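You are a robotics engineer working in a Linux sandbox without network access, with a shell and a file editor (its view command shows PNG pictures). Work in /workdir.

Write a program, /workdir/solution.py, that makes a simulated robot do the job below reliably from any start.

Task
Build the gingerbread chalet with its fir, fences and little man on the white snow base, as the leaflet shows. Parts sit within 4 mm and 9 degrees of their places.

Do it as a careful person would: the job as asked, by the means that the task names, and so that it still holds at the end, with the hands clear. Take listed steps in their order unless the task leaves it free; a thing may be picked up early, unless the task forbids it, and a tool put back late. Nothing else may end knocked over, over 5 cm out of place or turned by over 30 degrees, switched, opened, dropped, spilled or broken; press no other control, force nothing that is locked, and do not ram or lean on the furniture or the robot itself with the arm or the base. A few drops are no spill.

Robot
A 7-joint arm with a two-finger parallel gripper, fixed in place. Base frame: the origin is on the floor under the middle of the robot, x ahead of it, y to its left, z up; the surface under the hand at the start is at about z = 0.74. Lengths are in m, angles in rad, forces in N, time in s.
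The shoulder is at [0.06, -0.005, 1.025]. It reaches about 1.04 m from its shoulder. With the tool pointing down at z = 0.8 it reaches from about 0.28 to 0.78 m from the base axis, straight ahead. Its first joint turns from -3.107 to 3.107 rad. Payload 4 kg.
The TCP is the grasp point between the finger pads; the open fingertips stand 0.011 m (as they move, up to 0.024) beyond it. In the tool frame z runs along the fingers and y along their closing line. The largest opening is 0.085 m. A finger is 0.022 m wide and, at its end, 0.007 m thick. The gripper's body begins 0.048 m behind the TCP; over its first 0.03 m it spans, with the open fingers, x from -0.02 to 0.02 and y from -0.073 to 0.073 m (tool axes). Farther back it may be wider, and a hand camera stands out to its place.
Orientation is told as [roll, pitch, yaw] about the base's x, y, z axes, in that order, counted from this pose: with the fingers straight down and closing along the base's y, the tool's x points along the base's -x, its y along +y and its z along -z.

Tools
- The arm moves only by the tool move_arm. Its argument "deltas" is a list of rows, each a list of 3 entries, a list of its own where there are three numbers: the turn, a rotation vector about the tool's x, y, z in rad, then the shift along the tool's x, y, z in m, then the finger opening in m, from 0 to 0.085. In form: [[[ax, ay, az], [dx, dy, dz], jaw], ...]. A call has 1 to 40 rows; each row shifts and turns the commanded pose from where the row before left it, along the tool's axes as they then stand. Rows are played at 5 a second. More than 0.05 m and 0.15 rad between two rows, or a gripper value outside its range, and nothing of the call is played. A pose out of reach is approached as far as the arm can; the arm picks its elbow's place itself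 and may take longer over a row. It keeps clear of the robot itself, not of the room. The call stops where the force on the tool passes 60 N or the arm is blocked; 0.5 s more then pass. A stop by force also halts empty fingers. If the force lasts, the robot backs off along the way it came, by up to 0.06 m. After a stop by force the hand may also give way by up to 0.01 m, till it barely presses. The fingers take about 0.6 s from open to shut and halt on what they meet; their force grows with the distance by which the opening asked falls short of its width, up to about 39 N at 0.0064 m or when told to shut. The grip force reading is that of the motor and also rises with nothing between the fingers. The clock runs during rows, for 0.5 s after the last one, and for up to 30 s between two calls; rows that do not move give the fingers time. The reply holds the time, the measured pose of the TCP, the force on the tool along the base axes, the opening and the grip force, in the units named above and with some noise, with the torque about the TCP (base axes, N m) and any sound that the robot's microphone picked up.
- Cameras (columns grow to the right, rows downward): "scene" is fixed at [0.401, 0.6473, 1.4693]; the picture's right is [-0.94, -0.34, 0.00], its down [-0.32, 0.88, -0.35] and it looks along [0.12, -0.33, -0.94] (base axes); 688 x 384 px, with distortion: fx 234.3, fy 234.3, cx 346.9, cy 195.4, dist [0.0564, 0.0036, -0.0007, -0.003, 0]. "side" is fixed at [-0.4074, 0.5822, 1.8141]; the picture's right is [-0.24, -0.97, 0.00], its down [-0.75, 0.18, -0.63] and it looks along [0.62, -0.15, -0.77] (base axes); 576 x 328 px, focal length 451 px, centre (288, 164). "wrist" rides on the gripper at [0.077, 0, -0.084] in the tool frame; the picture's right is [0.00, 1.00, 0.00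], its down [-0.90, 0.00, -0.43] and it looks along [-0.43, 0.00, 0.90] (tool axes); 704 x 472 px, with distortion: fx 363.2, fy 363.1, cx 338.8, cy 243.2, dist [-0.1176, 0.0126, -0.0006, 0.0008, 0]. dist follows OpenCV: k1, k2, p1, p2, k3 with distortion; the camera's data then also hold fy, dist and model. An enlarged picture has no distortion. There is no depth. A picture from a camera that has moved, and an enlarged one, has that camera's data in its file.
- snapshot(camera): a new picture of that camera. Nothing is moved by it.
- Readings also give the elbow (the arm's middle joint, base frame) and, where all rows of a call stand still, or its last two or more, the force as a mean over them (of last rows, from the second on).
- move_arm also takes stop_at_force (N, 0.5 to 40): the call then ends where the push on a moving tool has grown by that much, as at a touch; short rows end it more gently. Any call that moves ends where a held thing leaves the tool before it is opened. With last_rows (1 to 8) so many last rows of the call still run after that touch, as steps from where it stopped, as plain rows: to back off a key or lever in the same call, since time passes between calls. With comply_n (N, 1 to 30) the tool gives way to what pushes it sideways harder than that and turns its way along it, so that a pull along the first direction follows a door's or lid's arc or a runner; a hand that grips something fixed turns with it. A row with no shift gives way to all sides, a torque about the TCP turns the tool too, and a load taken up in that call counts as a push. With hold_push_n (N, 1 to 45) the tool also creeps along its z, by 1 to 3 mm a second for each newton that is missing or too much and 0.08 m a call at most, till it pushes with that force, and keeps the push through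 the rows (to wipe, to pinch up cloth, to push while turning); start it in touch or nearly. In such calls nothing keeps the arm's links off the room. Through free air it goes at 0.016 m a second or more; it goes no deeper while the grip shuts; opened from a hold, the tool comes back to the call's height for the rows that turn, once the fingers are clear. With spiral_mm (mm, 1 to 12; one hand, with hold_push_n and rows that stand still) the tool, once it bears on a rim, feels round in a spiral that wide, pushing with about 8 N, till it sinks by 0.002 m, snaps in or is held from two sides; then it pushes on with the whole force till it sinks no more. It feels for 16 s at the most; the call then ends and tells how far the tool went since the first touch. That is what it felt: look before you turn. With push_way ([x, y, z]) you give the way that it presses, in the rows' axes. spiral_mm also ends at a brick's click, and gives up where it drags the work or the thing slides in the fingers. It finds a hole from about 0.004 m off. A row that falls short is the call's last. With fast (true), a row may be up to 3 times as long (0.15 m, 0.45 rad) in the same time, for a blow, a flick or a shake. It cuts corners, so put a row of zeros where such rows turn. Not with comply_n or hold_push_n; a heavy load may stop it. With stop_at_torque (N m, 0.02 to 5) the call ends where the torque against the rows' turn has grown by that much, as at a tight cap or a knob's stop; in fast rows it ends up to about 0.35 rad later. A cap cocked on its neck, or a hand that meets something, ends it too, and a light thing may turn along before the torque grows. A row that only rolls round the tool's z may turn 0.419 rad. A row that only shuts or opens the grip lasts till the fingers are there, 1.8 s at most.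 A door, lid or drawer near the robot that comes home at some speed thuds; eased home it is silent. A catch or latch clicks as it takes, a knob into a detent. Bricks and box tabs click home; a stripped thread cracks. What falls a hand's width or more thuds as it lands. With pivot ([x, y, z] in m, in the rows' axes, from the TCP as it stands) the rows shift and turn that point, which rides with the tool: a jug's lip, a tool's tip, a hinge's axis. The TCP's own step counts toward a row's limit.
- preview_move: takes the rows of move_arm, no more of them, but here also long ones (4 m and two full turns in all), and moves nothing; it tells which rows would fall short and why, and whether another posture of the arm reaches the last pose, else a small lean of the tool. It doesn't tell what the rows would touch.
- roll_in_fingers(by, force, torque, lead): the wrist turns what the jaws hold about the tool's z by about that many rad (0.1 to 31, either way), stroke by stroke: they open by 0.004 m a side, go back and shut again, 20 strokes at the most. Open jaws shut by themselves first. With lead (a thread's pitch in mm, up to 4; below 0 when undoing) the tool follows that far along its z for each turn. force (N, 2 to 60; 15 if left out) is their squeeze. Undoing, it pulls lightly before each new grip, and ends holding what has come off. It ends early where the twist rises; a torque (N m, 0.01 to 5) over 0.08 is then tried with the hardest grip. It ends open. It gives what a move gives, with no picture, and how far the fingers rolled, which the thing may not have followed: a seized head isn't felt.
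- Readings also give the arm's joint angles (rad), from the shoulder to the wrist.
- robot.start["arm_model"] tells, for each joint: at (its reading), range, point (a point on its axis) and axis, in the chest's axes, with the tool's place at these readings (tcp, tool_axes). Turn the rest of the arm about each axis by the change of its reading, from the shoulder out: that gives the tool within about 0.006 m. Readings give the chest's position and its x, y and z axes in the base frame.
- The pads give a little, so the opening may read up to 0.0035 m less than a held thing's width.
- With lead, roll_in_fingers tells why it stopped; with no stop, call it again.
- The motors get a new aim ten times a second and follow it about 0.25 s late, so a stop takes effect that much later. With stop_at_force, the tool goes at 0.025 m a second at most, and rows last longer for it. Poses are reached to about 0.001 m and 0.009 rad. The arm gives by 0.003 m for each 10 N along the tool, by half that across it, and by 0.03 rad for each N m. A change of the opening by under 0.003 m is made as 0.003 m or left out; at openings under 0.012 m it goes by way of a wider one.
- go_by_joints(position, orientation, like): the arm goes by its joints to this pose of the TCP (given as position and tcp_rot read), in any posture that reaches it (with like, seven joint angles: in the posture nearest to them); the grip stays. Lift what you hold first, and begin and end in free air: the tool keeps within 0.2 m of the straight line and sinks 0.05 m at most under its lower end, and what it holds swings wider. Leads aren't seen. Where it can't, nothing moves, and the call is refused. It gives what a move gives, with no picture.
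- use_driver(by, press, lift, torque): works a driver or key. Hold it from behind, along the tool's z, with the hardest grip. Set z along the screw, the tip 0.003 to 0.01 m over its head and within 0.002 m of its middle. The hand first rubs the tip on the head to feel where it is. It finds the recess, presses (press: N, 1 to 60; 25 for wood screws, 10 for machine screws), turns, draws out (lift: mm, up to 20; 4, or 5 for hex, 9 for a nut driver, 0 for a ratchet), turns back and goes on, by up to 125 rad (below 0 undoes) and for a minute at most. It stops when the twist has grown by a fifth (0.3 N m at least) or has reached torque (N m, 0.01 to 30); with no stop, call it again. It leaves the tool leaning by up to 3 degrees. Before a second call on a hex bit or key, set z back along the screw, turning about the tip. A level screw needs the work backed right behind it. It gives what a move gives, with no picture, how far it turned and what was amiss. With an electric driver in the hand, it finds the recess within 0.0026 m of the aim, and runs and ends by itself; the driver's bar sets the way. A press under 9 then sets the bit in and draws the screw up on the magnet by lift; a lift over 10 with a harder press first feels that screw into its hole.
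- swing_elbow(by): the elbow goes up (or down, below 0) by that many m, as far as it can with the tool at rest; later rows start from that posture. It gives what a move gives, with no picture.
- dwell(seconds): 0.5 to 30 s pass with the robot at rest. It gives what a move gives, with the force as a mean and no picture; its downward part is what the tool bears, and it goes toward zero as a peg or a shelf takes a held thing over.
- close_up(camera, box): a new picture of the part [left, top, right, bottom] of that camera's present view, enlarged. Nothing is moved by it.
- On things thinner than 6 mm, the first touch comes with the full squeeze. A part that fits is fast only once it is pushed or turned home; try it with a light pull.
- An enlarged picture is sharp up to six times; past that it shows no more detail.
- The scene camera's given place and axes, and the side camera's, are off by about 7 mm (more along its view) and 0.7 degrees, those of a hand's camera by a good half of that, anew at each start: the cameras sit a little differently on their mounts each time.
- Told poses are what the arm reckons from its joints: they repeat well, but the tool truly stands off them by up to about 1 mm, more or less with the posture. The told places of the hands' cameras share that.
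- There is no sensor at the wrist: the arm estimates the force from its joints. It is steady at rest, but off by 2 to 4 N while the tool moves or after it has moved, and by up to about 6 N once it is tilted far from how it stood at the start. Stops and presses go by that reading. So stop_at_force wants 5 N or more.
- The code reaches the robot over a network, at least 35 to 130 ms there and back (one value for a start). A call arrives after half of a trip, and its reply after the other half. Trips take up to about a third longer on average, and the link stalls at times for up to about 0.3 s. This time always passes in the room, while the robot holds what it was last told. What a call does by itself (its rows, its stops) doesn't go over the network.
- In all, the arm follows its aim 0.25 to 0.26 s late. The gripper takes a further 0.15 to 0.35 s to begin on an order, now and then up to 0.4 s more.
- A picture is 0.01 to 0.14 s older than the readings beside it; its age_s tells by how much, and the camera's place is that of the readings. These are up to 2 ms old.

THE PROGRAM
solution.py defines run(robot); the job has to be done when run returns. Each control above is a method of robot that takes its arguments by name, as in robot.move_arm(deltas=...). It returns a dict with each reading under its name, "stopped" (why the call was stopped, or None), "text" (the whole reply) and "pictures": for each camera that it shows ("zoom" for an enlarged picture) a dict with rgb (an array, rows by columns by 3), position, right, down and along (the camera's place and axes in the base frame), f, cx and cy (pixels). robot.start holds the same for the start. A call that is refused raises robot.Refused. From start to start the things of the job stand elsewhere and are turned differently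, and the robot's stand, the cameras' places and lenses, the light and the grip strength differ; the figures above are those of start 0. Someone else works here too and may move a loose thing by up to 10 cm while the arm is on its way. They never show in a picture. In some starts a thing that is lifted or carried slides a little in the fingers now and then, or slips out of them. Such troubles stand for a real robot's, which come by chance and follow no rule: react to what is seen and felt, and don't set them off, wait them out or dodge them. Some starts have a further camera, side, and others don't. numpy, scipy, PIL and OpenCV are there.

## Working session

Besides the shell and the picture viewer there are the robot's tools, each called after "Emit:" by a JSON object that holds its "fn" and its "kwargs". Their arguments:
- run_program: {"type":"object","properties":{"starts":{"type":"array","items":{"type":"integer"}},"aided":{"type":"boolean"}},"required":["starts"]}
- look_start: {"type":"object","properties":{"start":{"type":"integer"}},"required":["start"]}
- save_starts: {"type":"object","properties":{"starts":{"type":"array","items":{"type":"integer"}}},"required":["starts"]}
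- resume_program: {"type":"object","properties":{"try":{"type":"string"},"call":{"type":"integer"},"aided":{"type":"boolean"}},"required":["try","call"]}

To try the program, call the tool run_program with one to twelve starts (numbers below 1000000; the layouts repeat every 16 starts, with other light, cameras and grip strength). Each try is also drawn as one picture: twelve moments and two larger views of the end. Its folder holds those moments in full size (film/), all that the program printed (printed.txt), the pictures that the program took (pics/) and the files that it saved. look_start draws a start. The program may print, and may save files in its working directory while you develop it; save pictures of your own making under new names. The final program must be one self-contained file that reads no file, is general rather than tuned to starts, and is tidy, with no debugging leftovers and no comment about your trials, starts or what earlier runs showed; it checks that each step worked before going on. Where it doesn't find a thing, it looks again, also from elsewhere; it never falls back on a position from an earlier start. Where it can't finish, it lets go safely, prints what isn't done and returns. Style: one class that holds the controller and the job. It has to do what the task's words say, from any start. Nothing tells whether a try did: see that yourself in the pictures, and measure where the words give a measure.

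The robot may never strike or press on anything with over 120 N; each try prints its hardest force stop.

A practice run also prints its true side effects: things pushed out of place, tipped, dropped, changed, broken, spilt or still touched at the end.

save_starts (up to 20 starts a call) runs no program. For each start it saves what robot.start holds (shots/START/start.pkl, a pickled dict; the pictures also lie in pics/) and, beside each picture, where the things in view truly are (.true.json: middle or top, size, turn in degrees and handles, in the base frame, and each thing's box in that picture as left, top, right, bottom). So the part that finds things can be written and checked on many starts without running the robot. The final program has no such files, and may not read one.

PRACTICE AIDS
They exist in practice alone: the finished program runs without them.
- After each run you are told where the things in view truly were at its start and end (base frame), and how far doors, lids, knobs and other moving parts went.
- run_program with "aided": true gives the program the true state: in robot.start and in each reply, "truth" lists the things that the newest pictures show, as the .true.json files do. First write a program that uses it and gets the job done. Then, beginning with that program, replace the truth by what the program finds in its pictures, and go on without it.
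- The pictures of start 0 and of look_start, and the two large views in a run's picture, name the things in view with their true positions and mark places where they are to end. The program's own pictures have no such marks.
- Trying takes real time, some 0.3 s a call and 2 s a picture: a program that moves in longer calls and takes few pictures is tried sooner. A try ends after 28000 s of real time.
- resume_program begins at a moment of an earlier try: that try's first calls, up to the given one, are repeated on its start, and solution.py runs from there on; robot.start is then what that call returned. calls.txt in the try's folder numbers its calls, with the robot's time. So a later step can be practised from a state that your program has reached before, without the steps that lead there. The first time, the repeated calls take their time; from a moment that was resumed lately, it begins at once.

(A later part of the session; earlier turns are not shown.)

Emit:
{"fn": "run_program", "kwargs": {"starts": [75,76,77,78,79,80,81,82,83,84,85,86]}}

```text
start 75: the program ran to its end; ended at 3074 s after 2414 calls; force stops 0; side effects: none; picture: runs/048_start75/film.png
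truly, at the start (base frame, m): snow base middle [0.471, 0.306, 0.765], turned -44.0 degrees; gingerbread gable middle [0.347, 0.465, 0.805], turned -44.0 degrees; gingerbread wall middle [0.271, 0.386, 0.781], turned -44.0 degrees; gingerbread roof middle [0.246, 0.533, 0.791], turned -44.0 degrees; white chocolate fence middle [0.654, 0.063, 0.772], turned -44.0 degrees; gingerbread gable middle [0.385, 0.505, 0.805], turned -44.0 degrees; gingerbread wall middle [0.309, 0.425, 0.781], turned -44.0 degrees; gingerbread roof middle [0.287, 0.577, 0.791], turned -44.0 degrees; white chocolate fence middle [0.692, 0.102, 0.772], turned -44.0 degrees; candy stick middle [0.198, 0.483, 0.766], turned -114.0 degrees; chocolate door middle [0.73, 0.142, 0.779], turned -44.0 degrees; fir half with a split top middle [0.626, 0.2, 0.79], turned -44.0 degrees; fir half with a split foot middle [0.663, 0.24, 0.799], turned -44.0 degrees; gingerbread man middle [0.567, 0.138, 0.787], turned -44.0 degrees; chalet board middle [0.464, 0.298, 0.752], turned -44.0 degrees
truly, at the end (base frame, m): snow base middle [0.471, 0.306, 0.765], turned -44.0 degrees; gingerbread gable middle [0.497, 0.377, 0.819], turned 137.0 degrees; gingerbread wall middle [0.499, 0.321, 0.795], turned -134.0 degrees; gingerbread roof middle [0.447, 0.371, 0.847], turned -133.0 degrees; white chocolate fence middle [0.366, 0.309, 0.786], turned -44.0 degrees; gingerbread gable middle [0.442, 0.319, 0.819], turned 137.0 degrees; gingerbread wall middle [0.44, 0.376, 0.795], turned -134.0 degrees; gingerbread roof middle [0.493, 0.328, 0.847], turned 47.0 degrees; white chocolate fence middle [0.435, 0.243, 0.786], turned -43.0 degrees; candy stick middle [0.197, 0.483, 0.766], turned -125.0 degrees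; chocolate door middle [0.433, 0.309, 0.793], turned -43.0 degrees; fir half with a split top middle [0.551, 0.277, 0.804], turned -43.0 degrees; fir half with a split foot middle [0.551, 0.277, 0.813], turned 47.0 degrees; gingerbread man middle [0.493, 0.216, 0.801], turned -44.0 degrees; chalet board middle [0.464, 0.298, 0.752], turned -44.0 degrees
Not in place: candy

start 76: the program ran to its end; ended at 1020 s after 655 calls; force stops 0; side effects: none; picture: runs/048_start76/film.png
truly, at the start (base frame, m): snow base middle [0.535, 0.27, 0.765], turned 43.0 degrees; gingerbread gable middle [0.406, 0.483, 0.805], turned -46.0 degrees; gingerbread wall middle [0.327, 0.407, 0.781], turned -46.0 degrees; gingerbread roof middle [0.308, 0.556, 0.791], turned -46.0 degrees; white chocolate fence middle [0.695, 0.068, 0.772], turned -46.0 degrees; gingerbread gable middle [0.446, 0.522, 0.805], turned -46.0 degrees; gingerbread wall middle [0.366, 0.445, 0.781], turned -46.0 degrees; gingerbread roof middle [0.351, 0.598, 0.791], turned -46.0 degrees; white chocolate fence middle [0.735, 0.106, 0.772], turned -46.0 degrees; candy stick middle [0.258, 0.507, 0.766], turned -60.0 degrees; chocolate door middle [0.775, 0.144, 0.779], turned -46.0 degrees; fir half with a split top middle [0.673, 0.206, 0.79], turned -46.0 degrees; fir half with a split foot middle [0.713, 0.245, 0.799], turned -46.0 degrees; gingerbread man middle [0.612, 0.147, 0.787], turned -46.0 degrees; chalet board middle [0.516, 0.312, 0.752], turned -46.0 degrees
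truly, at the end (base frame, m): snow base middle [0.535, 0.27, 0.765], turned 43.0 degrees; gingerbread gable middle [0.465, 0.302, 0.819], turned -137.0 degrees; gingerbread wall middle [0.522, 0.299, 0.795], turned 133.0 degrees; gingerbread roof middle [0.516, 0.293, 0.847], turned 133.0 degrees; white chocolate fence middle [0.526, 0.166, 0.786], turned 43.0 degrees; gingerbread gable middle [0.52, 0.243, 0.819], turned -137.0 degrees; gingerbread wall middle [0.463, 0.244, 0.795], turned 133.0 degrees; gingerbread roof middle [0.469, 0.252, 0.847], turned -47.0 degrees; white chocolate fence middle [0.596, 0.231, 0.786], turned 43.0 degrees; candy stick middle [0.493, 0.272, 0.88], turned -137.0 degrees; chocolate door middle [0.529, 0.232, 0.793], turned 43.0 degrees; fir half with a split top middle [0.568, 0.349, 0.804], turned 43.0 degrees; fir half with a split foot middle [0.568, 0.35, 0.813], turned -47.0 degrees; gingerbread man middle [0.627, 0.287, 0.801], turned 43.0 degrees; chalet board middle [0.516, 0.312, 0.752], turned -46.0 degrees; chalet leaflet middle [0.76, 0.481, 0.873], turned -47.0 degrees
The chalet is built.

start 77: the program ran to its end; ended at 1042 s after 673 calls; force stops 0; side effects: none; picture: runs/048_start77/film.png
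truly, at the start (base frame, m): snow base middle [0.497, 0.328, 0.765], turned -148.0 degrees; gingerbread gable middle [0.398, 0.498, 0.805], turned -45.0 degrees; gingerbread wall middle [0.32, 0.42, 0.781], turned -45.0 degrees; gingerbread roof middle [0.299, 0.569, 0.791], turned -45.0 degrees; white chocolate fence middle [0.695, 0.088, 0.772], turned -45.0 degrees; gingerbread gable middle [0.437, 0.537, 0.805], turned -45.0 degrees; gingerbread wall middle [0.359, 0.459, 0.781], turned -45.0 degrees; gingerbread roof middle [0.341, 0.611, 0.791], turned -45.0 degrees; white chocolate fence middle [0.734, 0.127, 0.772], turned -45.0 degrees; candy stick middle [0.249, 0.519, 0.766], turned -65.0 degrees; chocolate door middle [0.773, 0.166, 0.779], turned -45.0 degrees; fir half with a split top middle [0.67, 0.226, 0.79], turned -45.0 degrees; fir half with a split foot middle [0.709, 0.265, 0.799], turned -45.0 degrees; gingerbread man middle [0.61, 0.166, 0.787], turned -45.0 degrees
truly, at the end (base frame, m): snow base middle [0.497, 0.328, 0.765], turned -148.0 degrees; gingerbread gable middle [0.56, 0.284, 0.819], turned -148.0 degrees; gingerbread wall middle [0.504, 0.298, 0.795], turned -58.0 degrees; gingerbread roof middle [0.565, 0.335, 0.847], turned 122.0 degrees; white chocolate fence middle [0.526, 0.429, 0.786], turned -148.0 degrees; gingerbread gable middle [0.517, 0.353, 0.819], turned -148.0 degrees; gingerbread wall middle [0.572, 0.34, 0.795], turned -58.0 degrees; gingerbread roof middle [0.511, 0.302, 0.847], turned -58.0 degrees; white chocolate fence middle [0.445, 0.379, 0.786], turned -148.0 degrees; candy stick middle [0.538, 0.319, 0.88], turned 141.0 degrees; chocolate door middle [0.51, 0.364, 0.793], turned -148.0 degrees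; fir half with a split top middle [0.449, 0.257, 0.804], turned 32.0 degrees; fir half with a split foot middle [0.449, 0.258, 0.813], turned 122.0 degrees; gingerbread man middle [0.404, 0.33, 0.801], turned -148.0 degrees; chalet board middle [0.511, 0.328, 0.752], turned -45.0 degrees
The chalet is built.

start 78: the program ran to its end; ended at 1001 s after 648 calls; force stops 0; side effects: none; picture: runs/048_start78/film.png
truly, at the start (base frame, m): snow base middle [0.496, -0.139, 0.765], turned -89.0 degrees; gingerbread gable middle [0.521, 0.062, 0.805], turned -89.0 degrees; gingerbread wall middle [0.411, 0.059, 0.781], turned -89.0 degrees; gingerbread roof middle [0.498, 0.182, 0.791], turned -89.0 degrees; white chocolate fence middle [0.453, -0.44, 0.772], turned -89.0 degrees; gingerbread gable middle [0.576, 0.063, 0.805], turned -89.0 degrees; gingerbread wall middle [0.466, 0.061, 0.781], turned -89.0 degrees; gingerbread roof middle [0.558, 0.183, 0.791], turned -89.0 degrees; white chocolate fence middle [0.508, -0.438, 0.772], turned -89.0 degrees; candy stick middle [0.428, 0.18, 0.766], turned -159.0 degrees; chocolate door middle [0.563, -0.437, 0.779], turned -89.0 degrees; fir half with a split top middle [0.53, -0.323, 0.79], turned -89.0 degrees; fir half with a split foot middle [0.585, -0.321, 0.799], turned -89.0 degrees; gingerbread man middle [0.446, -0.325, 0.787], turned -89.0 degrees; chalet board middle [0.486, -0.139, 0.752], turned -89.0 degrees; chalet leaflet middle [0.792, -0.014, 0.873], turned -93.0 degrees
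truly, at the end (base frame, m): snow base middle [0.496, -0.139, 0.765], turned -89.0 degrees; gingerbread gable middle [0.566, -0.107, 0.819], turned 91.0 degrees; gingerbread wall middle [0.526, -0.148, 0.795], turned -178.0 degrees; gingerbread roof middle [0.525, -0.076, 0.847], turned -179.0 degrees; white chocolate fence middle [0.424, -0.062, 0.786], turned -89.0 degrees; gingerbread gable middle [0.485, -0.108, 0.819], turned 91.0 degrees; gingerbread wall middle [0.524, -0.067, 0.795], turned -179.0 degrees; gingerbread roof middle [0.528, -0.139, 0.847], turned 1.0 degrees; white chocolate fence middle [0.426, -0.158, 0.786], turned -89.0 degrees; candy stick middle [0.526, -0.107, 0.88], turned -90.0 degrees; chocolate door middle [0.472, -0.109, 0.793], turned -88.0 degrees; fir half with a split top middle [0.533, -0.215, 0.804], turned -88.0 degrees; fir half with a split foot middle [0.533, -0.216, 0.813], turned 2.0 degrees; gingerbread man middle [0.447, -0.218, 0.801], turned -88.0 degrees; chalet board middle [0.486, -0.139, 0.752], turned -89.0 degrees
The chalet is built.

start 79: the program ran to its end; ended at 1317 s after 909 calls; force stops 0; side effects: none; picture: runs/048_start79/film.png
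truly, at the start (base frame, m): snow base middle [0.442, 0.484, 0.765], turned -45.0 degrees; gingerbread gable middle [0.322, 0.647, 0.805], turned -45.0 degrees; gingerbread wall middle [0.244, 0.569, 0.781], turned -45.0 degrees; gingerbread roof middle [0.223, 0.718, 0.791], turned -45.0 degrees; white chocolate fence middle [0.619, 0.237, 0.772], turned -45.0 degrees; gingerbread gable middle [0.361, 0.686, 0.805], turned -45.0 degrees; gingerbread wall middle [0.283, 0.608, 0.781], turned -45.0 degrees; gingerbread roof middle [0.265, 0.76, 0.791], turned -45.0 degrees; white chocolate fence middle [0.658, 0.276, 0.772], turned -45.0 degrees; candy stick middle [0.173, 0.668, 0.766], turned -116.0 degrees; chocolate door middle [0.697, 0.315, 0.779], turned -45.0 degrees; fir half with a split top middle [0.594, 0.375, 0.79], turned -45.0 degrees; fir half with a split foot middle [0.633, 0.414, 0.799], turned -45.0 degrees; gingerbread man middle [0.534, 0.315, 0.787], turned -45.0 degrees; chalet board middle [0.435, 0.477, 0.752], turned -45.0 degrees
truly, at the end (base frame, m): snow base middle [0.442, 0.484, 0.765], turned -45.0 degrees; gingerbread gable middle [0.413, 0.498, 0.819], turned -45.0 degrees; gingerbread wall middle [0.413, 0.555, 0.795], turned -135.0 degrees; gingerbread roof middle [0.42, 0.55, 0.847], turned -135.0 degrees; white chocolate fence middle [0.337, 0.49, 0.786], turned -45.0 degrees; gingerbread gable middle [0.47, 0.555, 0.819], turned -45.0 degrees; gingerbread wall middle [0.47, 0.498, 0.795], turned -135.0 degrees; gingerbread roof middle [0.464, 0.505, 0.847], turned 45.0 degrees; white chocolate fence middle [0.405, 0.422, 0.786], turned -45.0 degrees; candy stick middle [0.442, 0.527, 0.88], turned 135.0 degrees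; chocolate door middle [0.404, 0.489, 0.793], turned -45.0 degrees; fir half with a split top middle [0.522, 0.454, 0.804], turned -45.0 degrees; fir half with a split foot middle [0.522, 0.453, 0.813], turned 45.0 degrees; gingerbread man middle [0.461, 0.393, 0.801], turned -45.0 degrees; chalet board middle [0.435, 0.477, 0.752], turned -45.0 degrees; chalet leaflet middle [0.699, 0.639, 0.873], turned -45.0 degrees
The chalet is built.

start 80: the program ran to its end; ended at 960 s after 635 calls; force stops 0; side effects: none; picture: runs/048_start80/film.png
truly, at the start (base frame, m): snow base middle [0.442, 0.343, 0.765], turned -45.0 degrees; gingerbread gable middle [0.322, 0.506, 0.805], turned -45.0 degrees; gingerbread wall middle [0.244, 0.428, 0.781], turned -45.0 degrees; gingerbread roof middle [0.223, 0.576, 0.791], turned -45.0 degrees; white chocolate fence middle [0.619, 0.095, 0.772], turned -45.0 degrees; gingerbread gable middle [0.361, 0.544, 0.805], turned -45.0 degrees; gingerbread wall middle [0.283, 0.467, 0.781], turned -45.0 degrees; gingerbread roof middle [0.265, 0.619, 0.791], turned -45.0 degrees; white chocolate fence middle [0.658, 0.134, 0.772], turned -45.0 degrees; candy stick middle [0.173, 0.527, 0.766], turned -116.0 degrees; chocolate door middle [0.697, 0.173, 0.779], turned -45.0 degrees; fir half with a split top middle [0.594, 0.233, 0.79], turned -45.0 degrees; fir half with a split foot middle [0.633, 0.272, 0.799], turned -45.0 degrees; gingerbread man middle [0.534, 0.173, 0.787], turned -45.0 degrees; chalet board middle [0.435, 0.336, 0.752], turned -45.0 degrees; chalet leaflet middle [0.624, 0.587, 0.873], turned -51.0 degrees
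truly, at the end (base frame, m): snow base middle [0.442, 0.343, 0.765], turned -45.0 degrees; gingerbread gable middle [0.471, 0.414, 0.819], turned -45.0 degrees; gingerbread wall middle [0.47, 0.357, 0.795], turned -135.0 degrees; gingerbread roof middle [0.464, 0.363, 0.847], turned 45.0 degrees; white chocolate fence middle [0.337, 0.349, 0.786], turned -45.0 degrees; gingerbread gable middle [0.414, 0.357, 0.819], turned 135.0 degrees; gingerbread wall middle [0.413, 0.414, 0.795], turned -135.0 degrees; gingerbread roof middle [0.42, 0.408, 0.847], turned -135.0 degrees; white chocolate fence middle [0.405, 0.281, 0.786], turned -45.0 degrees; candy stick middle [0.442, 0.385, 0.88], turned 135.0 degrees; chocolate door middle [0.404, 0.348, 0.793], turned -45.0 degrees; fir half with a split top middle [0.522, 0.313, 0.804], turned -45.0 degrees; fir half with a split foot middle [0.522, 0.313, 0.813], turned 45.0 degrees; gingerbread man middle [0.462, 0.252, 0.801], turned -46.0 degrees; chalet board middle [0.435, 0.336, 0.752], turned -45.0 degrees
The chalet is built.

start 81: the program ran to its end; ended at 1052 s after 687 calls; force stops 0; side effects: none; picture: runs/048_start81/film.png
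truly, at the start (base frame, m): snow base middle [0.582, 0.332, 0.765], turned -44.0 degrees; gingerbread gable middle [0.46, 0.494, 0.805], turned -44.0 degrees; gingerbread wall middle [0.383, 0.415, 0.781], turned -44.0 degrees; gingerbread roof middle [0.361, 0.563, 0.791], turned -44.0 degrees; white chocolate fence middle [0.761, 0.087, 0.772], turned -44.0 degrees; gingerbread gable middle [0.499, 0.533, 0.805], turned -44.0 degrees; gingerbread wall middle [0.422, 0.454, 0.781], turned -44.0 degrees; gingerbread roof middle [0.403, 0.606, 0.791], turned -44.0 degrees; white chocolate fence middle [0.8, 0.126, 0.772], turned -44.0 degrees; candy stick middle [0.312, 0.514, 0.766], turned -115.0 degrees; chocolate door middle [0.838, 0.165, 0.779], turned -44.0 degrees; fir half with a split top middle [0.735, 0.224, 0.79], turned -44.0 degrees; fir half with a split foot middle [0.774, 0.263, 0.799], turned -44.0 degrees; gingerbread man middle [0.676, 0.163, 0.787], turned -44.0 degrees; chalet board middle [0.575, 0.325, 0.752], turned -44.0 degrees
truly, at the end (base frame, m): snow base middle [0.582, 0.332, 0.765], turned -44.0 degrees; gingerbread gable middle [0.61, 0.404, 0.819], turned 136.0 degrees; gingerbread wall middle [0.611, 0.348, 0.795], turned -134.0 degrees; gingerbread roof middle [0.559, 0.397, 0.847], turned -134.0 degrees; white chocolate fence middle [0.478, 0.337, 0.786], turned -45.0 degrees; gingerbread gable middle [0.553, 0.346, 0.819], turned 136.0 degrees; gingerbread wall middle [0.554, 0.403, 0.795], turned -134.0 degrees; gingerbread roof middle [0.604, 0.354, 0.847], turned 46.0 degrees; white chocolate fence middle [0.546, 0.27, 0.786], turned -44.0 degrees; candy stick middle [0.581, 0.375, 0.88], turned -119.0 degrees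; chocolate door middle [0.544, 0.337, 0.793], turned -44.0 degrees; fir half with a split top middle [0.662, 0.303, 0.804], turned -44.0 degrees; fir half with a split foot middle [0.662, 0.303, 0.813], turned 46.0 degrees; gingerbread man middle [0.603, 0.243, 0.801], turned -44.0 degrees; chalet board middle [0.575, 0.325, 0.752], turned -44.0 degrees; chalet leaflet middle [0.803, 0.539, 0.873], turned -49.0 degrees
The chalet is built.

start 82: the program ran to its end; ended at 1129 s after 739 calls; force stops 0; side effects: none; picture: runs/048_start82/film.png
truly, at the start (base frame, m): snow base middle [0.484, -0.096, 0.765], turned 171.0 degrees; gingerbread gable middle [0.535, 0.08, 0.805], turned -90.0 degrees; gingerbread wall middle [0.425, 0.08, 0.781], turned -90.0 degrees; gingerbread roof middle [0.515, 0.2, 0.791], turned -90.0 degrees; white chocolate fence middle [0.455, -0.42, 0.772], turned -90.0 degrees; gingerbread gable middle [0.59, 0.08, 0.805], turned -90.0 degrees; gingerbread wall middle [0.48, 0.08, 0.781], turned -90.0 degrees; gingerbread roof middle [0.575, 0.2, 0.791], turned -90.0 degrees; white chocolate fence middle [0.51, -0.42, 0.772], turned -90.0 degrees; candy stick middle [0.445, 0.2, 0.766], turned -102.0 degrees; chocolate door middle [0.565, -0.42, 0.779], turned -90.0 degrees; fir half with a split top middle [0.535, -0.305, 0.79], turned -90.0 degrees; fir half with a split foot middle [0.59, -0.305, 0.799], turned -90.0 degrees; gingerbread man middle [0.45, -0.305, 0.787], turned -90.0 degrees; chalet board middle [0.495, -0.12, 0.752], turned -90.0 degrees; chalet leaflet middle [0.797, -0.04, 0.873], turned -92.0 degrees
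truly, at the end (base frame, m): snow base middle [0.484, -0.096, 0.765], turned 171.0 degrees; gingerbread gable middle [0.503, -0.17, 0.819], turned 171.0 degrees; gingerbread wall middle [0.47, -0.124, 0.795], turned 81.0 degrees; gingerbread roof middle [0.54, -0.136, 0.847], turned 81.0 degrees; white chocolate fence middle [0.572, -0.039, 0.786], turned 171.0 degrees; gingerbread gable middle [0.515, -0.091, 0.819], turned 171.0 degrees; gingerbread wall middle [0.549, -0.137, 0.795], turned 81.0 degrees; gingerbread roof middle [0.478, -0.126, 0.847], turned -99.0 degrees; white chocolate fence middle [0.478, -0.024, 0.786], turned 171.0 degrees; candy stick middle [0.509, -0.13, 0.88], turned -9.0 degrees; chocolate door middle [0.518, -0.078, 0.793], turned 171.0 degrees; fir half with a split top middle [0.401, -0.118, 0.804], turned -9.0 degrees; fir half with a split foot middle [0.402, -0.118, 0.813], turned -99.0 degrees; gingerbread man middle [0.415, -0.035, 0.801], turned 171.0 degrees; chalet board middle [0.495, -0.12, 0.752], turned -90.0 degrees; chalet leaflet middle [0.797, -0.04, 0.873], turned -92.0 degrees
The chalet is built.

start 83: the program ran to its end; ended at 1013 s after 621 calls; force stops 0; side effects: none; picture: runs/048_start83/film.png
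truly, at the start (base frame, m): snow base middle [0.537, 0.368, 0.765], turned -129.0 degrees; gingerbread gable middle [0.407, 0.563, 0.805], turned -46.0 degrees; gingerbread wall middle [0.328, 0.486, 0.781], turned -46.0 degrees; gingerbread roof middle [0.31, 0.635, 0.791], turned -46.0 degrees; white chocolate fence middle [0.697, 0.147, 0.772], turned -46.0 degrees; gingerbread gable middle [0.447, 0.601, 0.805], turned -46.0 degrees; gingerbread wall middle [0.368, 0.524, 0.781], turned -46.0 degrees; gingerbread roof middle [0.353, 0.677, 0.791], turned -46.0 degrees; white chocolate fence middle [0.736, 0.185, 0.772], turned -46.0 degrees; candy stick middle [0.259, 0.586, 0.766], turned -116.0 degrees; chocolate door middle [0.776, 0.223, 0.779], turned -46.0 degrees; fir half with a split top middle [0.675, 0.285, 0.79], turned -46.0 degrees; fir half with a split foot middle [0.714, 0.323, 0.799], turned -46.0 degrees; gingerbread man middle [0.613, 0.226, 0.787], turned -46.0 degrees; chalet board middle [0.517, 0.391, 0.752], turned -46.0 degrees
truly, at the end (base frame, m): snow base middle [0.537, 0.368, 0.765], turned -129.0 degrees; gingerbread gable middle [0.611, 0.348, 0.819], turned -128.0 degrees; gingerbread wall middle [0.554, 0.341, 0.795], turned 142.0 degrees; gingerbread roof middle [0.599, 0.396, 0.847], turned 142.0 degrees; white chocolate fence middle [0.531, 0.473, 0.786], turned -128.0 degrees; gingerbread gable middle [0.547, 0.397, 0.819], turned 52.0 degrees; gingerbread wall middle [0.605, 0.404, 0.795], turned 141.0 degrees; gingerbread roof middle [0.56, 0.347, 0.847], turned -38.0 degrees; white chocolate fence middle [0.471, 0.398, 0.786], turned -129.0 degrees; candy stick middle [0.58, 0.372, 0.88], turned 155.0 degrees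; chocolate door middle [0.538, 0.406, 0.793], turned -128.0 degrees; fir half with a split top middle [0.515, 0.285, 0.804], turned 52.0 degrees; fir half with a split foot middle [0.515, 0.285, 0.813], turned 142.0 degrees; gingerbread man middle [0.449, 0.338, 0.801], turned -128.0 degrees; chalet board middle [0.517, 0.391, 0.752], turned -46.0 degrees; chalet leaflet middle [0.714, 0.64, 0.873], turned -55.0 degrees
The chalet is built.

start 84: the program ran to its end; ended at 1147 s after 779 calls; force stops 0; side effects: none; picture: runs/048_start84/film.png
truly, at the start (base frame, m): snow base middle [0.444, 0.34, 0.765], turned 37.0 degrees; gingerbread gable middle [0.299, 0.527, 0.805], turned -45.0 degrees; gingerbread wall middle [0.222, 0.449, 0.781], turned -45.0 degrees; gingerbread roof middle [0.199, 0.597, 0.791], turned -45.0 degrees; white chocolate fence middle [0.599, 0.119, 0.772], turned -45.0 degrees; gingerbread gable middle [0.337, 0.567, 0.805], turned -45.0 degrees; gingerbread wall middle [0.26, 0.488, 0.781], turned -45.0 degrees; gingerbread roof middle [0.241, 0.64, 0.791], turned -45.0 degrees; white chocolate fence middle [0.637, 0.159, 0.772], turned -45.0 degrees; candy stick middle [0.15, 0.548, 0.766], turned -127.0 degrees; chocolate door middle [0.676, 0.198, 0.779], turned -45.0 degrees; fir half with a split top middle [0.573, 0.257, 0.79], turned -45.0 degrees; fir half with a split foot middle [0.612, 0.296, 0.799], turned -45.0 degrees; gingerbread man middle [0.513, 0.197, 0.787], turned -45.0 degrees; chalet board middle [0.413, 0.359, 0.752], turned -45.0 degrees
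truly, at the end (base frame, m): snow base middle [0.444, 0.34, 0.765], turned 37.0 degrees; gingerbread gable middle [0.378, 0.378, 0.819], turned -143.0 degrees; gingerbread wall middle [0.434, 0.371, 0.795], turned -53.0 degrees; gingerbread roof middle [0.427, 0.365, 0.847], turned 127.0 degrees; white chocolate fence middle [0.424, 0.238, 0.786], turned 37.0 degrees; gingerbread gable middle [0.426, 0.314, 0.819], turned -143.0 degrees; gingerbread wall middle [0.37, 0.323, 0.795], turned -53.0 degrees; gingerbread roof middle [0.377, 0.328, 0.847], turned -53.0 degrees; white chocolate fence middle [0.501, 0.295, 0.786], turned 37.0 degrees; candy stick middle [0.402, 0.346, 0.88], turned -143.0 degrees; chocolate door middle [0.435, 0.304, 0.793], turned 37.0 degrees; fir half with a split top middle [0.485, 0.415, 0.804], turned 37.0 degrees; fir half with a split foot middle [0.486, 0.415, 0.813], turned 127.0 degrees; gingerbread man middle [0.537, 0.347, 0.801], turned 37.0 degrees; chalet board middle [0.413, 0.359, 0.752], turned -45.0 degrees; chalet leaflet middle [0.627, 0.58, 0.873], turned -55.0 degrees
The chalet is built.

start 85: the program ran to its end; ended at 1067 s after 674 calls; force stops 0; side effects: none; picture: runs/048_start85/film.png
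truly, at the start (base frame, m): snow base middle [0.501, 0.054, 0.765], turned -8.0 degrees; gingerbread gable middle [0.531, 0.219, 0.805], turned -90.0 degrees; gingerbread wall middle [0.421, 0.219, 0.781], turned -90.0 degrees; gingerbread roof middle [0.511, 0.339, 0.791], turned -90.0 degrees; white chocolate fence middle [0.451, -0.281, 0.772], turned -90.0 degrees; gingerbread gable middle [0.586, 0.219, 0.805], turned -90.0 degrees; gingerbread wall middle [0.476, 0.219, 0.781], turned -90.0 degrees; gingerbread roof middle [0.571, 0.339, 0.791], turned -90.0 degrees; white chocolate fence middle [0.506, -0.281, 0.772], turned -90.0 degrees; candy stick middle [0.441, 0.339, 0.766], turned -152.0 degrees; chocolate door middle [0.561, -0.281, 0.779], turned -90.0 degrees; fir half with a split top middle [0.531, -0.166, 0.79], turned -90.0 degrees; fir half with a split foot middle [0.586, -0.166, 0.799], turned -90.0 degrees; gingerbread man middle [0.446, -0.166, 0.787], turned -90.0 degrees
truly, at the end (base frame, m): snow base middle [0.501, 0.054, 0.765], turned -8.0 degrees; gingerbread gable middle [0.481, 0.127, 0.819], turned 173.0 degrees; gingerbread wall middle [0.514, 0.083, 0.795], turned -98.0 degrees; gingerbread roof middle [0.506, 0.084, 0.847], turned 82.0 degrees; white chocolate fence middle [0.413, -0.005, 0.786], turned -8.0 degrees; gingerbread gable middle [0.47, 0.048, 0.819], turned 172.0 degrees; gingerbread wall middle [0.435, 0.094, 0.795], turned -98.0 degrees; gingerbread roof middle [0.444, 0.092, 0.847], turned -98.0 degrees; white chocolate fence middle [0.508, -0.018, 0.786], turned -8.0 degrees; candy stick middle [0.475, 0.088, 0.88], turned 172.0 degrees; chocolate door middle [0.467, 0.035, 0.793], turned -9.0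 degrees; fir half with a split top middle [0.583, 0.077, 0.804], turned -8.0 degrees; fir half with a split foot middle [0.582, 0.077, 0.813], turned 82.0 degrees; gingerbread man middle [0.571, -0.007, 0.801], turned -8.0 degrees; chalet leaflet middle [0.755, 0.111, 0.873], turned -89.0 degrees; chalet board middle [0.491, 0.019, 0.752], turned -90.0 degrees
The chalet is built.

start 86: the program ran to its end; ended at 1078 s after 742 calls; force stops 0; side effects: none; picture: runs/048_start86/film.png
truly, at the start (base frame, m): snow base middle [0.407, 0.449, 0.765], turned -45.0 degrees; gingerbread gable middle [0.287, 0.612, 0.805], turned -45.0 degrees; gingerbread wall middle [0.209, 0.534, 0.781], turned -45.0 degrees; gingerbread roof middle [0.188, 0.682, 0.791], turned -45.0 degrees; white chocolate fence middle [0.583, 0.201, 0.772], turned -45.0 degrees; gingerbread gable middle [0.325, 0.65, 0.805], turned -45.0 degrees; gingerbread wall middle [0.248, 0.573, 0.781], turned -45.0 degrees; gingerbread roof middle [0.23, 0.725, 0.791], turned -45.0 degrees; white chocolate fence middle [0.622, 0.24, 0.772], turned -45.0 degrees; candy stick middle [0.138, 0.633, 0.766], turned -116.0 degrees; chocolate door middle [0.661, 0.279, 0.779], turned -45.0 degrees; fir half with a split top middle [0.559, 0.339, 0.79], turned -45.0 degrees; fir half with a split foot middle [0.598, 0.378, 0.799], turned -45.0 degrees; gingerbread man middle [0.499, 0.279, 0.787], turned -45.0 degrees
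truly, at the end (base frame, m): snow base middle [0.407, 0.449, 0.765], turned -45.0 degrees; gingerbread gable middle [0.435, 0.52, 0.819], turned -45.0 degrees; gingerbread wall middle [0.435, 0.463, 0.795], turned -135.0 degrees; gingerbread roof middle [0.429, 0.469, 0.847], turned 45.0 degrees; white chocolate fence middle [0.302, 0.455, 0.786], turned -45.0 degrees; gingerbread gable middle [0.378, 0.463, 0.819], turned -45.0 degrees; gingerbread wall middle [0.379, 0.52, 0.795], turned -135.0 degrees; gingerbread roof middle [0.385, 0.514, 0.847], turned -135.0 degrees; white chocolate fence middle [0.37, 0.387, 0.786], turned -45.0 degrees; candy stick middle [0.407, 0.492, 0.88], turned -116.0 degrees; chocolate door middle [0.369, 0.454, 0.793], turned -45.0 degrees; fir half with a split top middle [0.487, 0.419, 0.804], turned -45.0 degrees; fir half with a split foot middle [0.487, 0.418, 0.813], turned 45.0 degrees; gingerbread man middle [0.426, 0.358, 0.801], turned -45.0 degrees; chalet board middle [0.4, 0.442, 0.752], turned -45.0 degrees; chalet leaflet middle [0.659, 0.613, 0.873], turned -49.0 degrees
The chalet is built.
```

```bash
cd /workdir; cp -r src src_bak14; cp solution.py sol_048.py; cat src/dev.py; grep -n "candy" runs/048_start75/log.txt | head -5 | cut -c1-200; wc -l runs/048_start75/log.txt
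```

```text
import pickle, time, traceback
STOP_AFTER = None; START = 0
def f1(v, n=1): return '[' + ' '.join(f'{x:.{n}f}' for x in np.ravel(v)) + ']'
def d6(a, b):
    d = difference(a, b); return f1(d[:3], 2) + f1(d[3:] * 1000, 0)
def overlay(c, body, view):
    im = np.ascontiguousarray(view.rgb[:, :, ::-1]); e = c.edges(body, view, 1.2)
    if e:
        ok = (e.strength[:, abs(np.arange(-60, 61) * e.pitch[0, 0]) < max(.3, e.blur[0, 0])].max(1) > .25)
        for (u, v), g in zip(project(view, e.points), ok):
            cv2.circle(im, (int(u * 16), int(v * 16)), 24, (0, 255, 0) if g else (255, 0, 255), -1, cv2.LINE_AA, 4)
    return im
class Resumed:
    def __init__(s, robot):
        first = pickle.load(open(f'/workdir/shots/{START}/start.pkl', 'rb'))
        s.robot = robot; s.start = {**first, **robot.start, 'pictures': first['pictures']}
        s.wrist = robot.snapshot(camera='wrist'); s.start['pictures'] = {**first['pictures'], **s.wrist['pictures']}
    def __getattr__(s, n): return getattr(s.robot, n)
NAMES = dict(gable='gable', wall='wall', door='door', roof='roof', candy='candy', lower_fir='split top', upper_fir='split foot', fence='fence', man='man')
class Spy:
    def __init__(s, robot): s.robot = robot
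    def close_up(s, **k): s.last = s.robot.close_up(**k); return s.last
    def __getattr__(s, n): return getattr(s.robot, n)
class Dev(ChaletBuilder):
    def __init__(s, robot):
        s.f = open('log.txt', 'w'); s.nfit = s.nlook = 0; s.clock = 0; s.truth = {}; s.ncall = -1; s.t0 = time.time()
        if 'arm_model' not in robot.start or 'wrist' not in robot.start.get('pictures', {}):
            robot = Resumed(robot)
        s.told(robot.start) if robot.start.get('truth') and not setattr(s, 'held', None) else None
        super().__init__(Spy(robot))
    def log(s, *a): print(f'{s.clock:5.0f}', *a, file=s.f, flush=True)
    def read(s, r):
        super().read(r); s.clock = r['clock']; s.reply = r; s.see(r)
        t = r.get('text', '')
        if r.get('stopped') and 'as much as was asked' not in r['stopped'] or r.get('sound') or 'sound' in t.lower() or 'heard' in t.lower(): s.log('TEXT', r.get('stopped'), '|', r.get('sound'), [l for l in t.split('\n') if 'sound' in l.lower() or 'heard' in l.lower()])
    def see(s, r): s.ncall += 1
    def told(s, r):
        things = r.get('truth') or []
        if isinstance(things, dict): things = things.get('things', [])
        for t in things:
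            at = 1000 * np.array(t.get('centre') or t.get('middle')); seen = s.truth.setdefault(t['name'], [])
            if s.held and NAMES[s.held.kind] in t['name']:
                mid = carry(s.tool @ inverse(s.held.grip), s.held.shape.middle)
                if np.linalg.norm(at - mid) < 25:
                    s.log('   TRUE held off', f1((at - mid) @ (s.tool @ inverse(s.held.grip))[:3, :3]), 'in tool', f1(carry(inverse(s.tool), at)), t['yaw'], t['tilt']); continue
            if not any(np.linalg.norm(at - p) < 2.5 for p in seen):
                if s.nlook > 0: s.log('   TRUE new', t['name'], f1(at, 0), t.get('yaw'), t.get('tilt'))
                seen.append(at)
    def view_of(s, picture, where=None):
        v = ChaletBuilder.view_of(picture, where); v.rgb = np.asarray(picture['rgb']); return v
    def look(s, points=None):
        v = super().look(points); s.ncall += 1; s.nlook += 1; v.n = s.nlook; s.told(s.robot.last)
        cv2.imwrite(f'L{v.n:03d}.png', v.rgb[:, :, ::-1]); return v
    def follow(s, path, jaw=None, step=35.0, rest=0, **o):
        ok = super().follow(path, jaw, step, rest, **o)
        if not ok or VERBOSE:
            s.log(f' mv c{s.ncall}', ok, f1(s.tool[:3, 3]), 'err', (f1(s.tool[:3, 3] - path[-1][:3, 3]) + f1(1000 * difference(path[-1], s.tool)[3:], 0)) if path else '', 'F', f1(s.force), f'gap {s.gap:.1f}', s.reply.get('finger_force'), o)
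        return ok
    def state(s):
        return dict(board=s.board and s.board.pose, base=s.base and s.base.pose, parts=[(p.pose, p.place, p.lost, p.grip) for p in s.parts], rails=[r.pose for r in s.rails], mount=s.mount, **({'trim': s.held.trim.copy()} if s.held else {}), balance=s.balance, held=([k for k, p in enumerate(s.parts) if p is s.held] + [None])[0])
    def restore(s, path):
        st = pickle.load(open(path, 'rb'))['state']; s.mount = st['mount']; s.balance = st.get('balance', s.balance)
        s.board = solid(BOARD, st['board'], 'board'); s.base = solid(BASE, st['base'], 'snow'); s.lay_out()
        for p, (a, b, c, d) in zip(s.parts, st['parts']): p.pose, p.place, p.lost, p.grip = a, b, c, d
    def fit(s, body, views, spread, reach, pivot=(0, 0, 0)):
        name = 'base' if body is s.base else 'board' if body is s.board else body.kind
        who = name if name in ('base', 'board') else [k for k, p in enumerate(s.parts) if p is body][0]
        s.nfit += 1; before = body.pose
        pickle.dump(dict(state=s.state(), who=who, spread=spread, reach=reach, pivot=pivot, views=[dict(n=v.n, pose=v.pose, focal=v.focal, centre=v.centre, tool=v.tool, gap=s.gap) for v in views]), open(f'F{s.nfit:03d}.pk', 'wb'))
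        r = super().fit(body, views, spread, reach, pivot)
        n = sum(len(e.points) for e in (s.edges(body, v, 1.2) for v in views) if e)
        s.log(f'fit{s.nfit} L{[v.n for v in views]} {name}{"*" if body is s.held else ""} {r:.2f}/{n}', d6(before, body.pose))
        if views: cv2.imwrite(f'F{s.nfit:03d}.jpg', overlay(s, body, views[0]))
        return r
    def filled(s, body, views):
        r = super().filled(body, views); s.log(f'  filled {r:.2f}'); return r
    def calibrate(s):
        m = s.mount; super().calibrate(); s.log('mount', d6(m, s.mount), 'base', f1(s.base.pose[:3, 3]), 'balance', f1(s.balance, 2))
    def settle(s, target, within):
        n = s.ncall; r = super().settle(target, within); s.log(' settle', s.ncall - n, f1(s.tool[:3, 3] - target[:3, 3]), f1(1000 * difference(target, s.tool)[3:], 0), 'F', f1(s.force)); return r
    def grasp(s, part, width):
        s.gr = []; r = super().grasp(part, width); s.log(' grasp', r, *s.gr); return r
    def set_jaw(s, jaw):
        super().set_jaw(jaw); s.gr = getattr(s, 'gr', []) + [f'{s.gap:.1f}/{s.squeeze:.1f}'] * int(s.squeeze > .3)
    def thread(s, part, goal, tight):
        s.log(f' THREAD c{s.ncall}', tight.height); r = super().thread(part, goal, tight); s.log(' THREAD ->', r); return r
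    def watch(s, part, points=None):
        r = super().watch(part, points); s.log(f' watch', d6(np.eye(4), r[1]), 'F', f1(s.force), f'{s.gap:.1f}/{s.squeeze:.1f}'); return r
    def went_in(s, part, goal, path, slack):
        meant = carry(path[-1] @ inverse(part.grip), part.shape.corners)
        r = super().went_in(part, goal, path, slack)
        now = inverse(goal.seat) @ s.tool @ inverse(part.grip) @ inverse(goal.stance)
        lags = (carry(s.tool @ inverse(part.grip), part.shape.corners) - meant) @ goal.seat[:3, 1]
        s.log(' went_in', r, d6(np.eye(4), now), f'lag {lags.min():.1f} {lags.max():.1f}'); return r
    def study(s, part, goal, reach):
        super().study(part, goal, reach)
        if goal.sway: s.log(f' sway {goal.sway:.2f}')
    def find_at(s, part, where, sure=False):
        r = super().find_at(part, where, sure); s.log(f'FIND c{s.ncall}', part.kind, r, f'{s.apart(part, where):.2f}', d6(where, part.pose)); return r
    def pick(s, part, plan, sure):
        g = plan.grip; s.log(f'PICK c{s.ncall}', part.kind, f1(g[:3, 3], 0), f1(g[:3, 2], 2), f1(g[:3, 0], 2), f'cost {plan.cost:.2f}', plan.goal.place is not None, f'real {time.time() - s.t0:.0f}')
        r = super().pick(part, plan, sure); s.log('PICK ->', r); return r
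    def put(s, part, goal):
        s.log(f'PUT c{s.ncall}', part.kind, goal.place is not None); r = super().put(part, goal); s.log('PUT ->', r)
        if STOP_AFTER == part.kind: raise KeyboardInterrupt
        return r
    def bring(s, part, place):
        r = super().bring(part, place); s.log(f'BRING c{s.ncall}', part.kind, r); return r
VERBOSE = False
def run(robot):
    c = Dev(robot)
    try: c.build()
    except KeyboardInterrupt: pass
    except Exception: c.log(traceback.format_exc()); print(traceback.format_exc()[-600:])
    c.log('END', f'real {time.time() - c.t0:.0f}')
398:  922 PICK c612 candy [0 23 0] [0.00 -1.00 0.00] [0.00 0.00 -1.00] cost 0.11 True real 1067
399:  931 fit202 L[76] candy 0.79/72 [-0.24 -0.13 2.00][0 7 -0]
404: 1042 fit203 L[77] candy 0.80/72 [-0.55 0.55 1.24][5 14 0]
406: 1042 FIND c713 candy True 0.37 [-0.55 0.55 1.24][5 14 0]
407: 1042 PICK c713 candy [0 23 0] [0.00 -1.00 0.00] [0.00 0.00 -1.00] cost 0.11 True real 1179
785 runs/048_start75/log.txt
```

View /workdir/runs/048_start75/film.png

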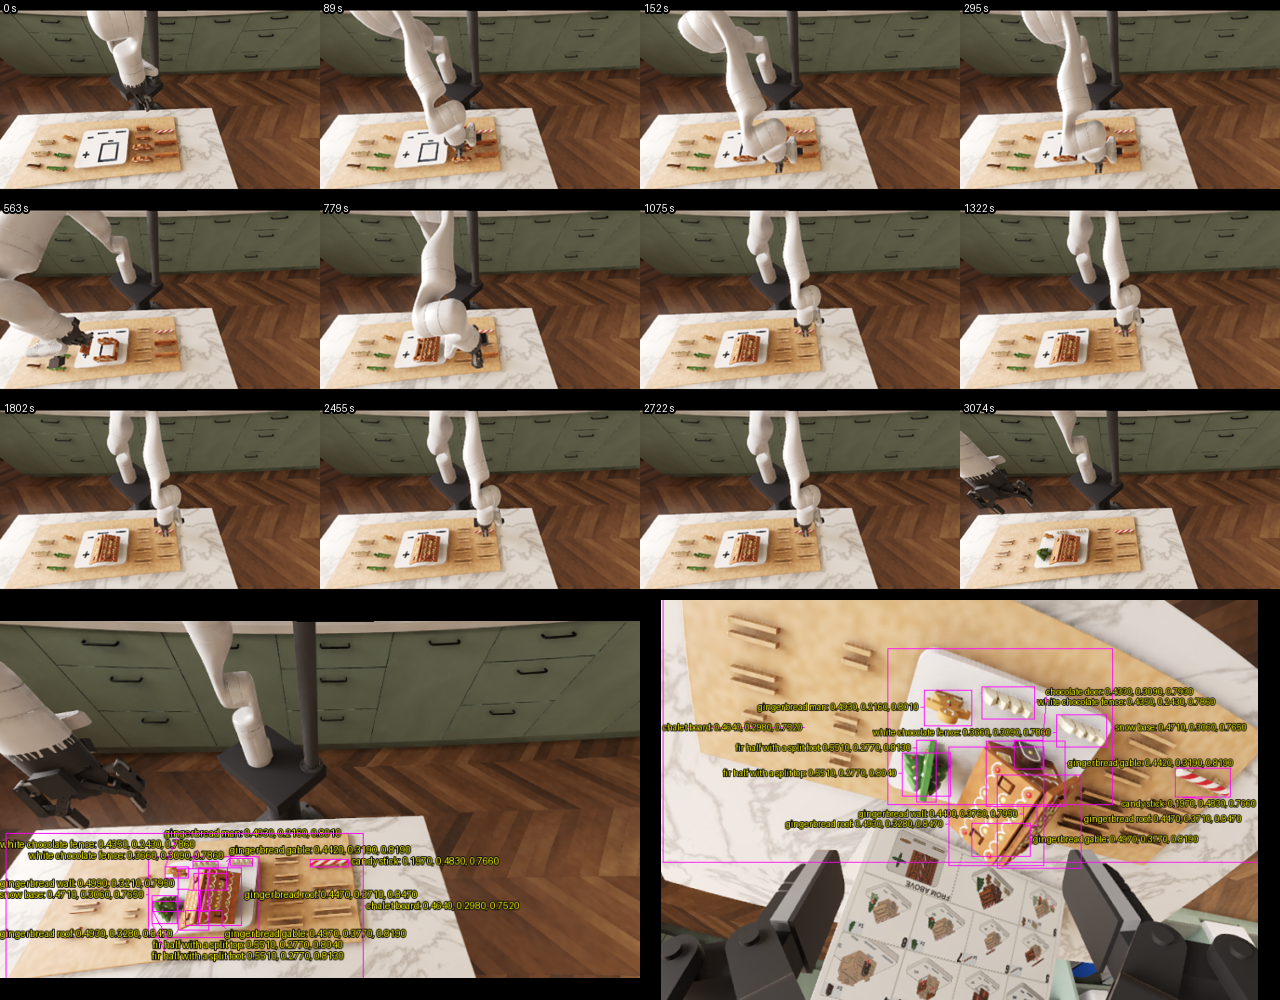

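```bash
cd /workdir; grep -n " grasp" runs/048_start75/log.txt | cut -c1-420 | head -16; echo; for r in runs/048_start7[6-9] runs/048_start8*; do echo -n "$r "; grep -A6 "PICK c.* candy" $r/log.txt | grep " grasp" | cut -c1-200; done
```

```text
14:  100  grasp True 10.0/0.7 10.0/0.4 9.5/3.5 9.5/3.7 9.5/4.2 9.5/3.5
57:  255  grasp False 8.8/0.6 8.8/1.3 8.8/2.4 8.8/2.4 8.8/2.0 8.8/1.5
69:  386  grasp True 9.2/0.7 8.8/1.8 8.8/2.8 8.8/2.3 8.8/1.9
112:  479  grasp True 10.0/2.2 10.0/0.5 9.5/3.2 9.5/3.9 9.5/3.5 9.5/4.0
167:  555  grasp True 10.0/1.5 10.0/1.3 10.0/0.4 9.5/3.5 9.5/4.4 9.5/3.6 9.5/3.6
226:  625  grasp True 28.1/2.9 28.1/2.9 28.1/2.7 28.1/2.7
267:  694  grasp True 8.0/3.3 8.0/3.3 8.0/3.5 8.0/3.2
322:  810  grasp True 8.0/1.3 8.0/1.1 8.0/3.8 8.0/3.3 8.0/2.8 8.0/3.7
361:  881  grasp True 77.2/2.0 76.3/3.8 76.3/4.5 76.3/4.3 76.3/4.1
402: 1038  grasp False
411: 1150  grasp False
420: 1263  grasp False 12.4/0.5
429: 1379  grasp False
438: 1493  grasp False 12.1/0.4
447: 1609  grasp False 12.8/0.4 12.1/0.8
456: 1722  grasp False 12.1/0.9 12.4/0.6 12.4/0.9 12.8/0.5 12.1/0.5 12.4/0.5

runs/048_start76   676  grasp True 12.7/1.1 12.7/2.8 12.7/2.6 12.7/2.4 12.7/1.6
runs/048_start77   679  grasp True 12.9/2.9 12.9/3.2 12.9/2.8 12.9/3.4
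runs/048_start78   667  grasp True 13.0/2.3 13.0/2.5 13.0/2.5 13.0/2.3
runs/048_start79   989  grasp True 12.7/2.7 12.7/2.4 12.7/3.1 12.7/3.5
runs/048_start80   650  grasp True 12.7/0.8 12.7/2.6 12.7/2.9 12.7/2.4 12.7/2.8
runs/048_start81   714  grasp True 12.8/1.0 12.8/3.1 12.8/3.0 12.8/3.1 12.8/3.0
runs/048_start82   772  grasp True 12.8/4.2 12.8/3.6 12.8/4.0 12.8/3.9
runs/048_start83   658  grasp True 12.8/1.5 12.8/3.3 12.8/3.0 12.8/3.9 12.8/3.5
runs/048_start84   814  grasp True 12.9/1.5 12.9/3.0 12.9/2.8 12.9/2.6 12.9/2.9
runs/048_start85   711  grasp True 12.7/1.8 12.7/1.8 12.7/1.7 12.7/1.9 12.7/0.5 12.7/2.3 12.7/2.4 12.7/2.9 12.7/2.8
runs/048_start86   636  grasp True 13.0/0.9 13.0/2.2 13.0/1.8 13.0/2.6 13.0/1.9 13.0/2.0 13.0/2.5 13.0/2.4 13.0/2.3
```

```bash
cd /workdir; sed -n 398,412p runs/048_start75/log.txt | cut -c1-200; echo; grep " grasp" runs/048_start75/log.txt | tail -15 | cut -c1-260; echo; sed -n 620,632p runs/048_start75/calls.txt | cut -c1-220; echo; grep " grasp" runs/048_start76/log.txt | cut -c1-160
```

```text
  922 PICK c612 candy [0 23 0] [0.00 -1.00 0.00] [0.00 0.00 -1.00] cost 0.11 True real 1067
  931 fit202 L[76] candy 0.79/72 [-0.24 -0.13 2.00][0 7 -0]
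  931   filled 0.94
  935  settle 0 [-0.3 0.0 -0.0] [-0 0 -1] F [-0.7 -1.0 -0.8]
 1038  grasp False
 1041 PICK -> False
 1042 fit203 L[77] candy 0.80/72 [-0.55 0.55 1.24][5 14 0]
 1042   filled 0.96
 1042 FIND c713 candy True 0.37 [-0.55 0.55 1.24][5 14 0]
 1042 PICK c713 candy [0 23 0] [0.00 -1.00 0.00] [0.00 0.00 -1.00] cost 0.11 True real 1179
 1044 fit204 L[78] candy 0.80/72 [-0.07 -0.02 0.58][0 2 -0]
 1044   filled 0.96
 1048  settle 0 [0.4 -0.2 -0.4] [0 -3 2] F [-1.0 -0.5 0.4]
 1150  grasp False
 1152 PICK -> False

 1722  grasp False 12.1/0.9 12.4/0.6 12.4/0.9 12.8/0.5 12.1/0.5 12.4/0.5
 1835  grasp False 12.1/0.4
 1950  grasp False 12.1/0.4 12.4/0.5 12.4/0.4 12.4/0.6 12.8/0.7 12.1/0.8 12.4/0.4 12.4/1.0 12.1/0.9 12.1/0.4 12.1/0.5 12.4/0.5 12.4/0.5
 2064  grasp False
 2177  grasp False 12.4/0.4 12.4/0.8 12.4/0.4
 2292  grasp False 12.1/0.5
 2405  grasp False 12.4/1.0
 2520  grasp False 12.8/0.5 12.8/1.3 12.8/0.8 12.4/1.9 12.4/1.7 12.4/1.5 12.4/1.8
 2633  grasp False 12.8/0.5 12.4/1.1 12.4/0.6
 2751  grasp False 12.1/1.1 12.8/1.0 12.8/1.5 12.8/1.3 12.4/1.7 12.4/1.7 12.4/1.8 12.4/1.9 12.4/0.4 12.4/0.4 12.4/2.7 12.4/1.7 12.4/1.3 12.4/1.5 12.4/1.0 12.4/0.4 12.4/1.2 12.4/0.5 12.4/0.4 12.4/0.5
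 2776  grasp True 8.0/4.4 8.0/4.1 8.0/4.6 8.0/4.4
 2834  grasp True 8.0/1.3 8.0/0.5 8.0/4.2 8.0/4.4 8.0/3.8 8.0/4.1
 2909  grasp True 55.9/1.2 55.9/0.5 55.9/2.0 55.9/1.8 55.9/1.5 55.9/2.2 55.9/1.2 55.9/1.8 55.9/2.8 55.9/2.4 55.9/1.7
 2975  grasp True 55.9/1.0 55.9/0.4 55.9/2.0 55.9/2.3 55.9/2.1 55.9/1.6 55.9/0.7 55.9/1.8 55.9/2.0 55.9/2.2 55.9/2.2
 3035  grasp True 8.0/1.0 8.0/1.0 7.7/3.6 7.7/3.3 7.7/3.2 7.7/2.9

620 936.4 s move_arm
621 937.4 s move_arm
622 938.9 s move_arm
623 940.0 s move_arm
624 941.2 s move_arm
625 942.5 s move_arm
626 943.5 s move_arm
627 944.7 s move_arm
628 945.9 s move_arm
629 947.1 s move_arm
630 948.1 s move_arm
631 949.1 s move_arm
632 950.1 s move_arm

   98  grasp True 10.1/0.5 10.1/0.4 9.6/3.9 9.6/3.6 9.6/3.2 9.6/3.8
  160  grasp True 10.1/1.8 10.1/0.8 9.6/3.7 9.6/3.5 9.6/3.2 9.6/3.8
  232  grasp True 9.6/3.8 9.6/3.5 9.6/3.3 9.6/3.8
  315  grasp True 9.6/2.5 9.6/2.4 9.6/2.2 9.6/2.0 10.1/1.0 10.1/1.3 9.6/2.9 9.6/3.4 9.6/3.4 9.6/3.2
  382  grasp True 28.1/0.9 28.1/2.5 28.1/1.8 28.1/2.2 28.1/2.6
  453  grasp True 7.9/0.9 7.9/2.9 7.9/3.9 7.9/3.3 7.9/3.9
  521  grasp True 7.9/1.2 7.9/1.4 7.9/0.7 7.9/3.3 7.9/3.3 7.9/3.0 7.9/3.4
  590  grasp True 77.3/2.7 77.3/1.9 77.3/1.9 77.3/1.8 77.3/1.3 73.9/20.0 75.6/5.5 75.6/5.7 75.6/5.6 75.6/5.8
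  676  grasp True 12.7/1.1 12.7/2.8 12.7/2.6 12.7/2.4 12.7/1.6
  720  grasp True 7.9/1.7 7.9/4.0 7.9/4.0 7.9/4.6 7.9/4.7
  780  grasp True 7.9/3.4 7.9/3.4 7.9/3.4 7.9/3.1
  849  grasp True 55.9/1.4 55.9/2.3 55.9/1.8 55.9/1.1 55.9/1.6 55.9/0.7 55.9/2.1 55.9/2.3 55.9/1.8 55.9/2.7
  912  grasp True 55.9/1.2 55.9/0.4 55.9/1.6 55.9/0.7 55.9/2.0 55.9/2.0 55.9/2.7 55.9/1.7
  972  grasp True 7.7/3.2 7.7/3.3 7.7/3.6 7.7/2.9
```

```bash
cd /workdir; sed -n 52,70p runs/048_start75/log.txt | cut -c1-200; ls runs/048_start75/pics | wc -l; ls runs/048_start75 | grep -v -E "^(F|L)[0-9]" 
```

```text
  144 fit30 L[17] gable 0.62/116 [-0.61 -0.01 0.22][-5 9 -0]
  144   filled 0.98
  148  settle 0 [0.2 -0.1 -0.2] [2 1 -2] F [-0.6 -0.7 0.0]
  150 TEXT stopped in row 1: the held thing left the tool; the commanded pose is now the measured one | None []
  150  mv c100 False [382.1 506.7 840.2] err  F [-0.5 -0.6 0.1] gap 10.0 0.1 {}
  255  grasp False 8.8/0.6 8.8/1.3 8.8/2.4 8.8/2.4 8.8/2.0 8.8/1.5
  258 PICK -> False
  267 fit31 L[18] gable 0.90/143 [2.90 -1.53 -0.36][-0 29 1]
  267   filled 0.83
  274 fit32 L[18, 19] gable 0.71/276 [2.71 -1.50 -0.03][-4 30 -0]
  274   filled 0.80
  274 fit33 L[18, 19] gable 0.71/276 [2.74 -1.53 -0.03][-4 31 -0]
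  274   filled 0.82
  274 FIND c206 gable True 0.78 [2.71 -1.50 -0.03][-4 30 -0]
  274 PICK c206 gable [0 87 0] [0.00 -1.00 0.00] [-1.00 0.00 0.00] cost 0.01 True real 302
  281 fit34 L[20] gable 0.43/111 [0.07 0.00 -0.23][-1 -7 0]
  284  settle 0 [-0.3 0.3 -0.6] [5 -4 -4] F [-0.4 -1.5 -0.5]
  386  grasp True 9.2/0.7 8.8/1.8 8.8/2.8 8.8/2.3 8.8/1.9
  387 PICK -> True
296
calls.txt
film
film.png
log.txt
pics
printed.txt
solution.py
```

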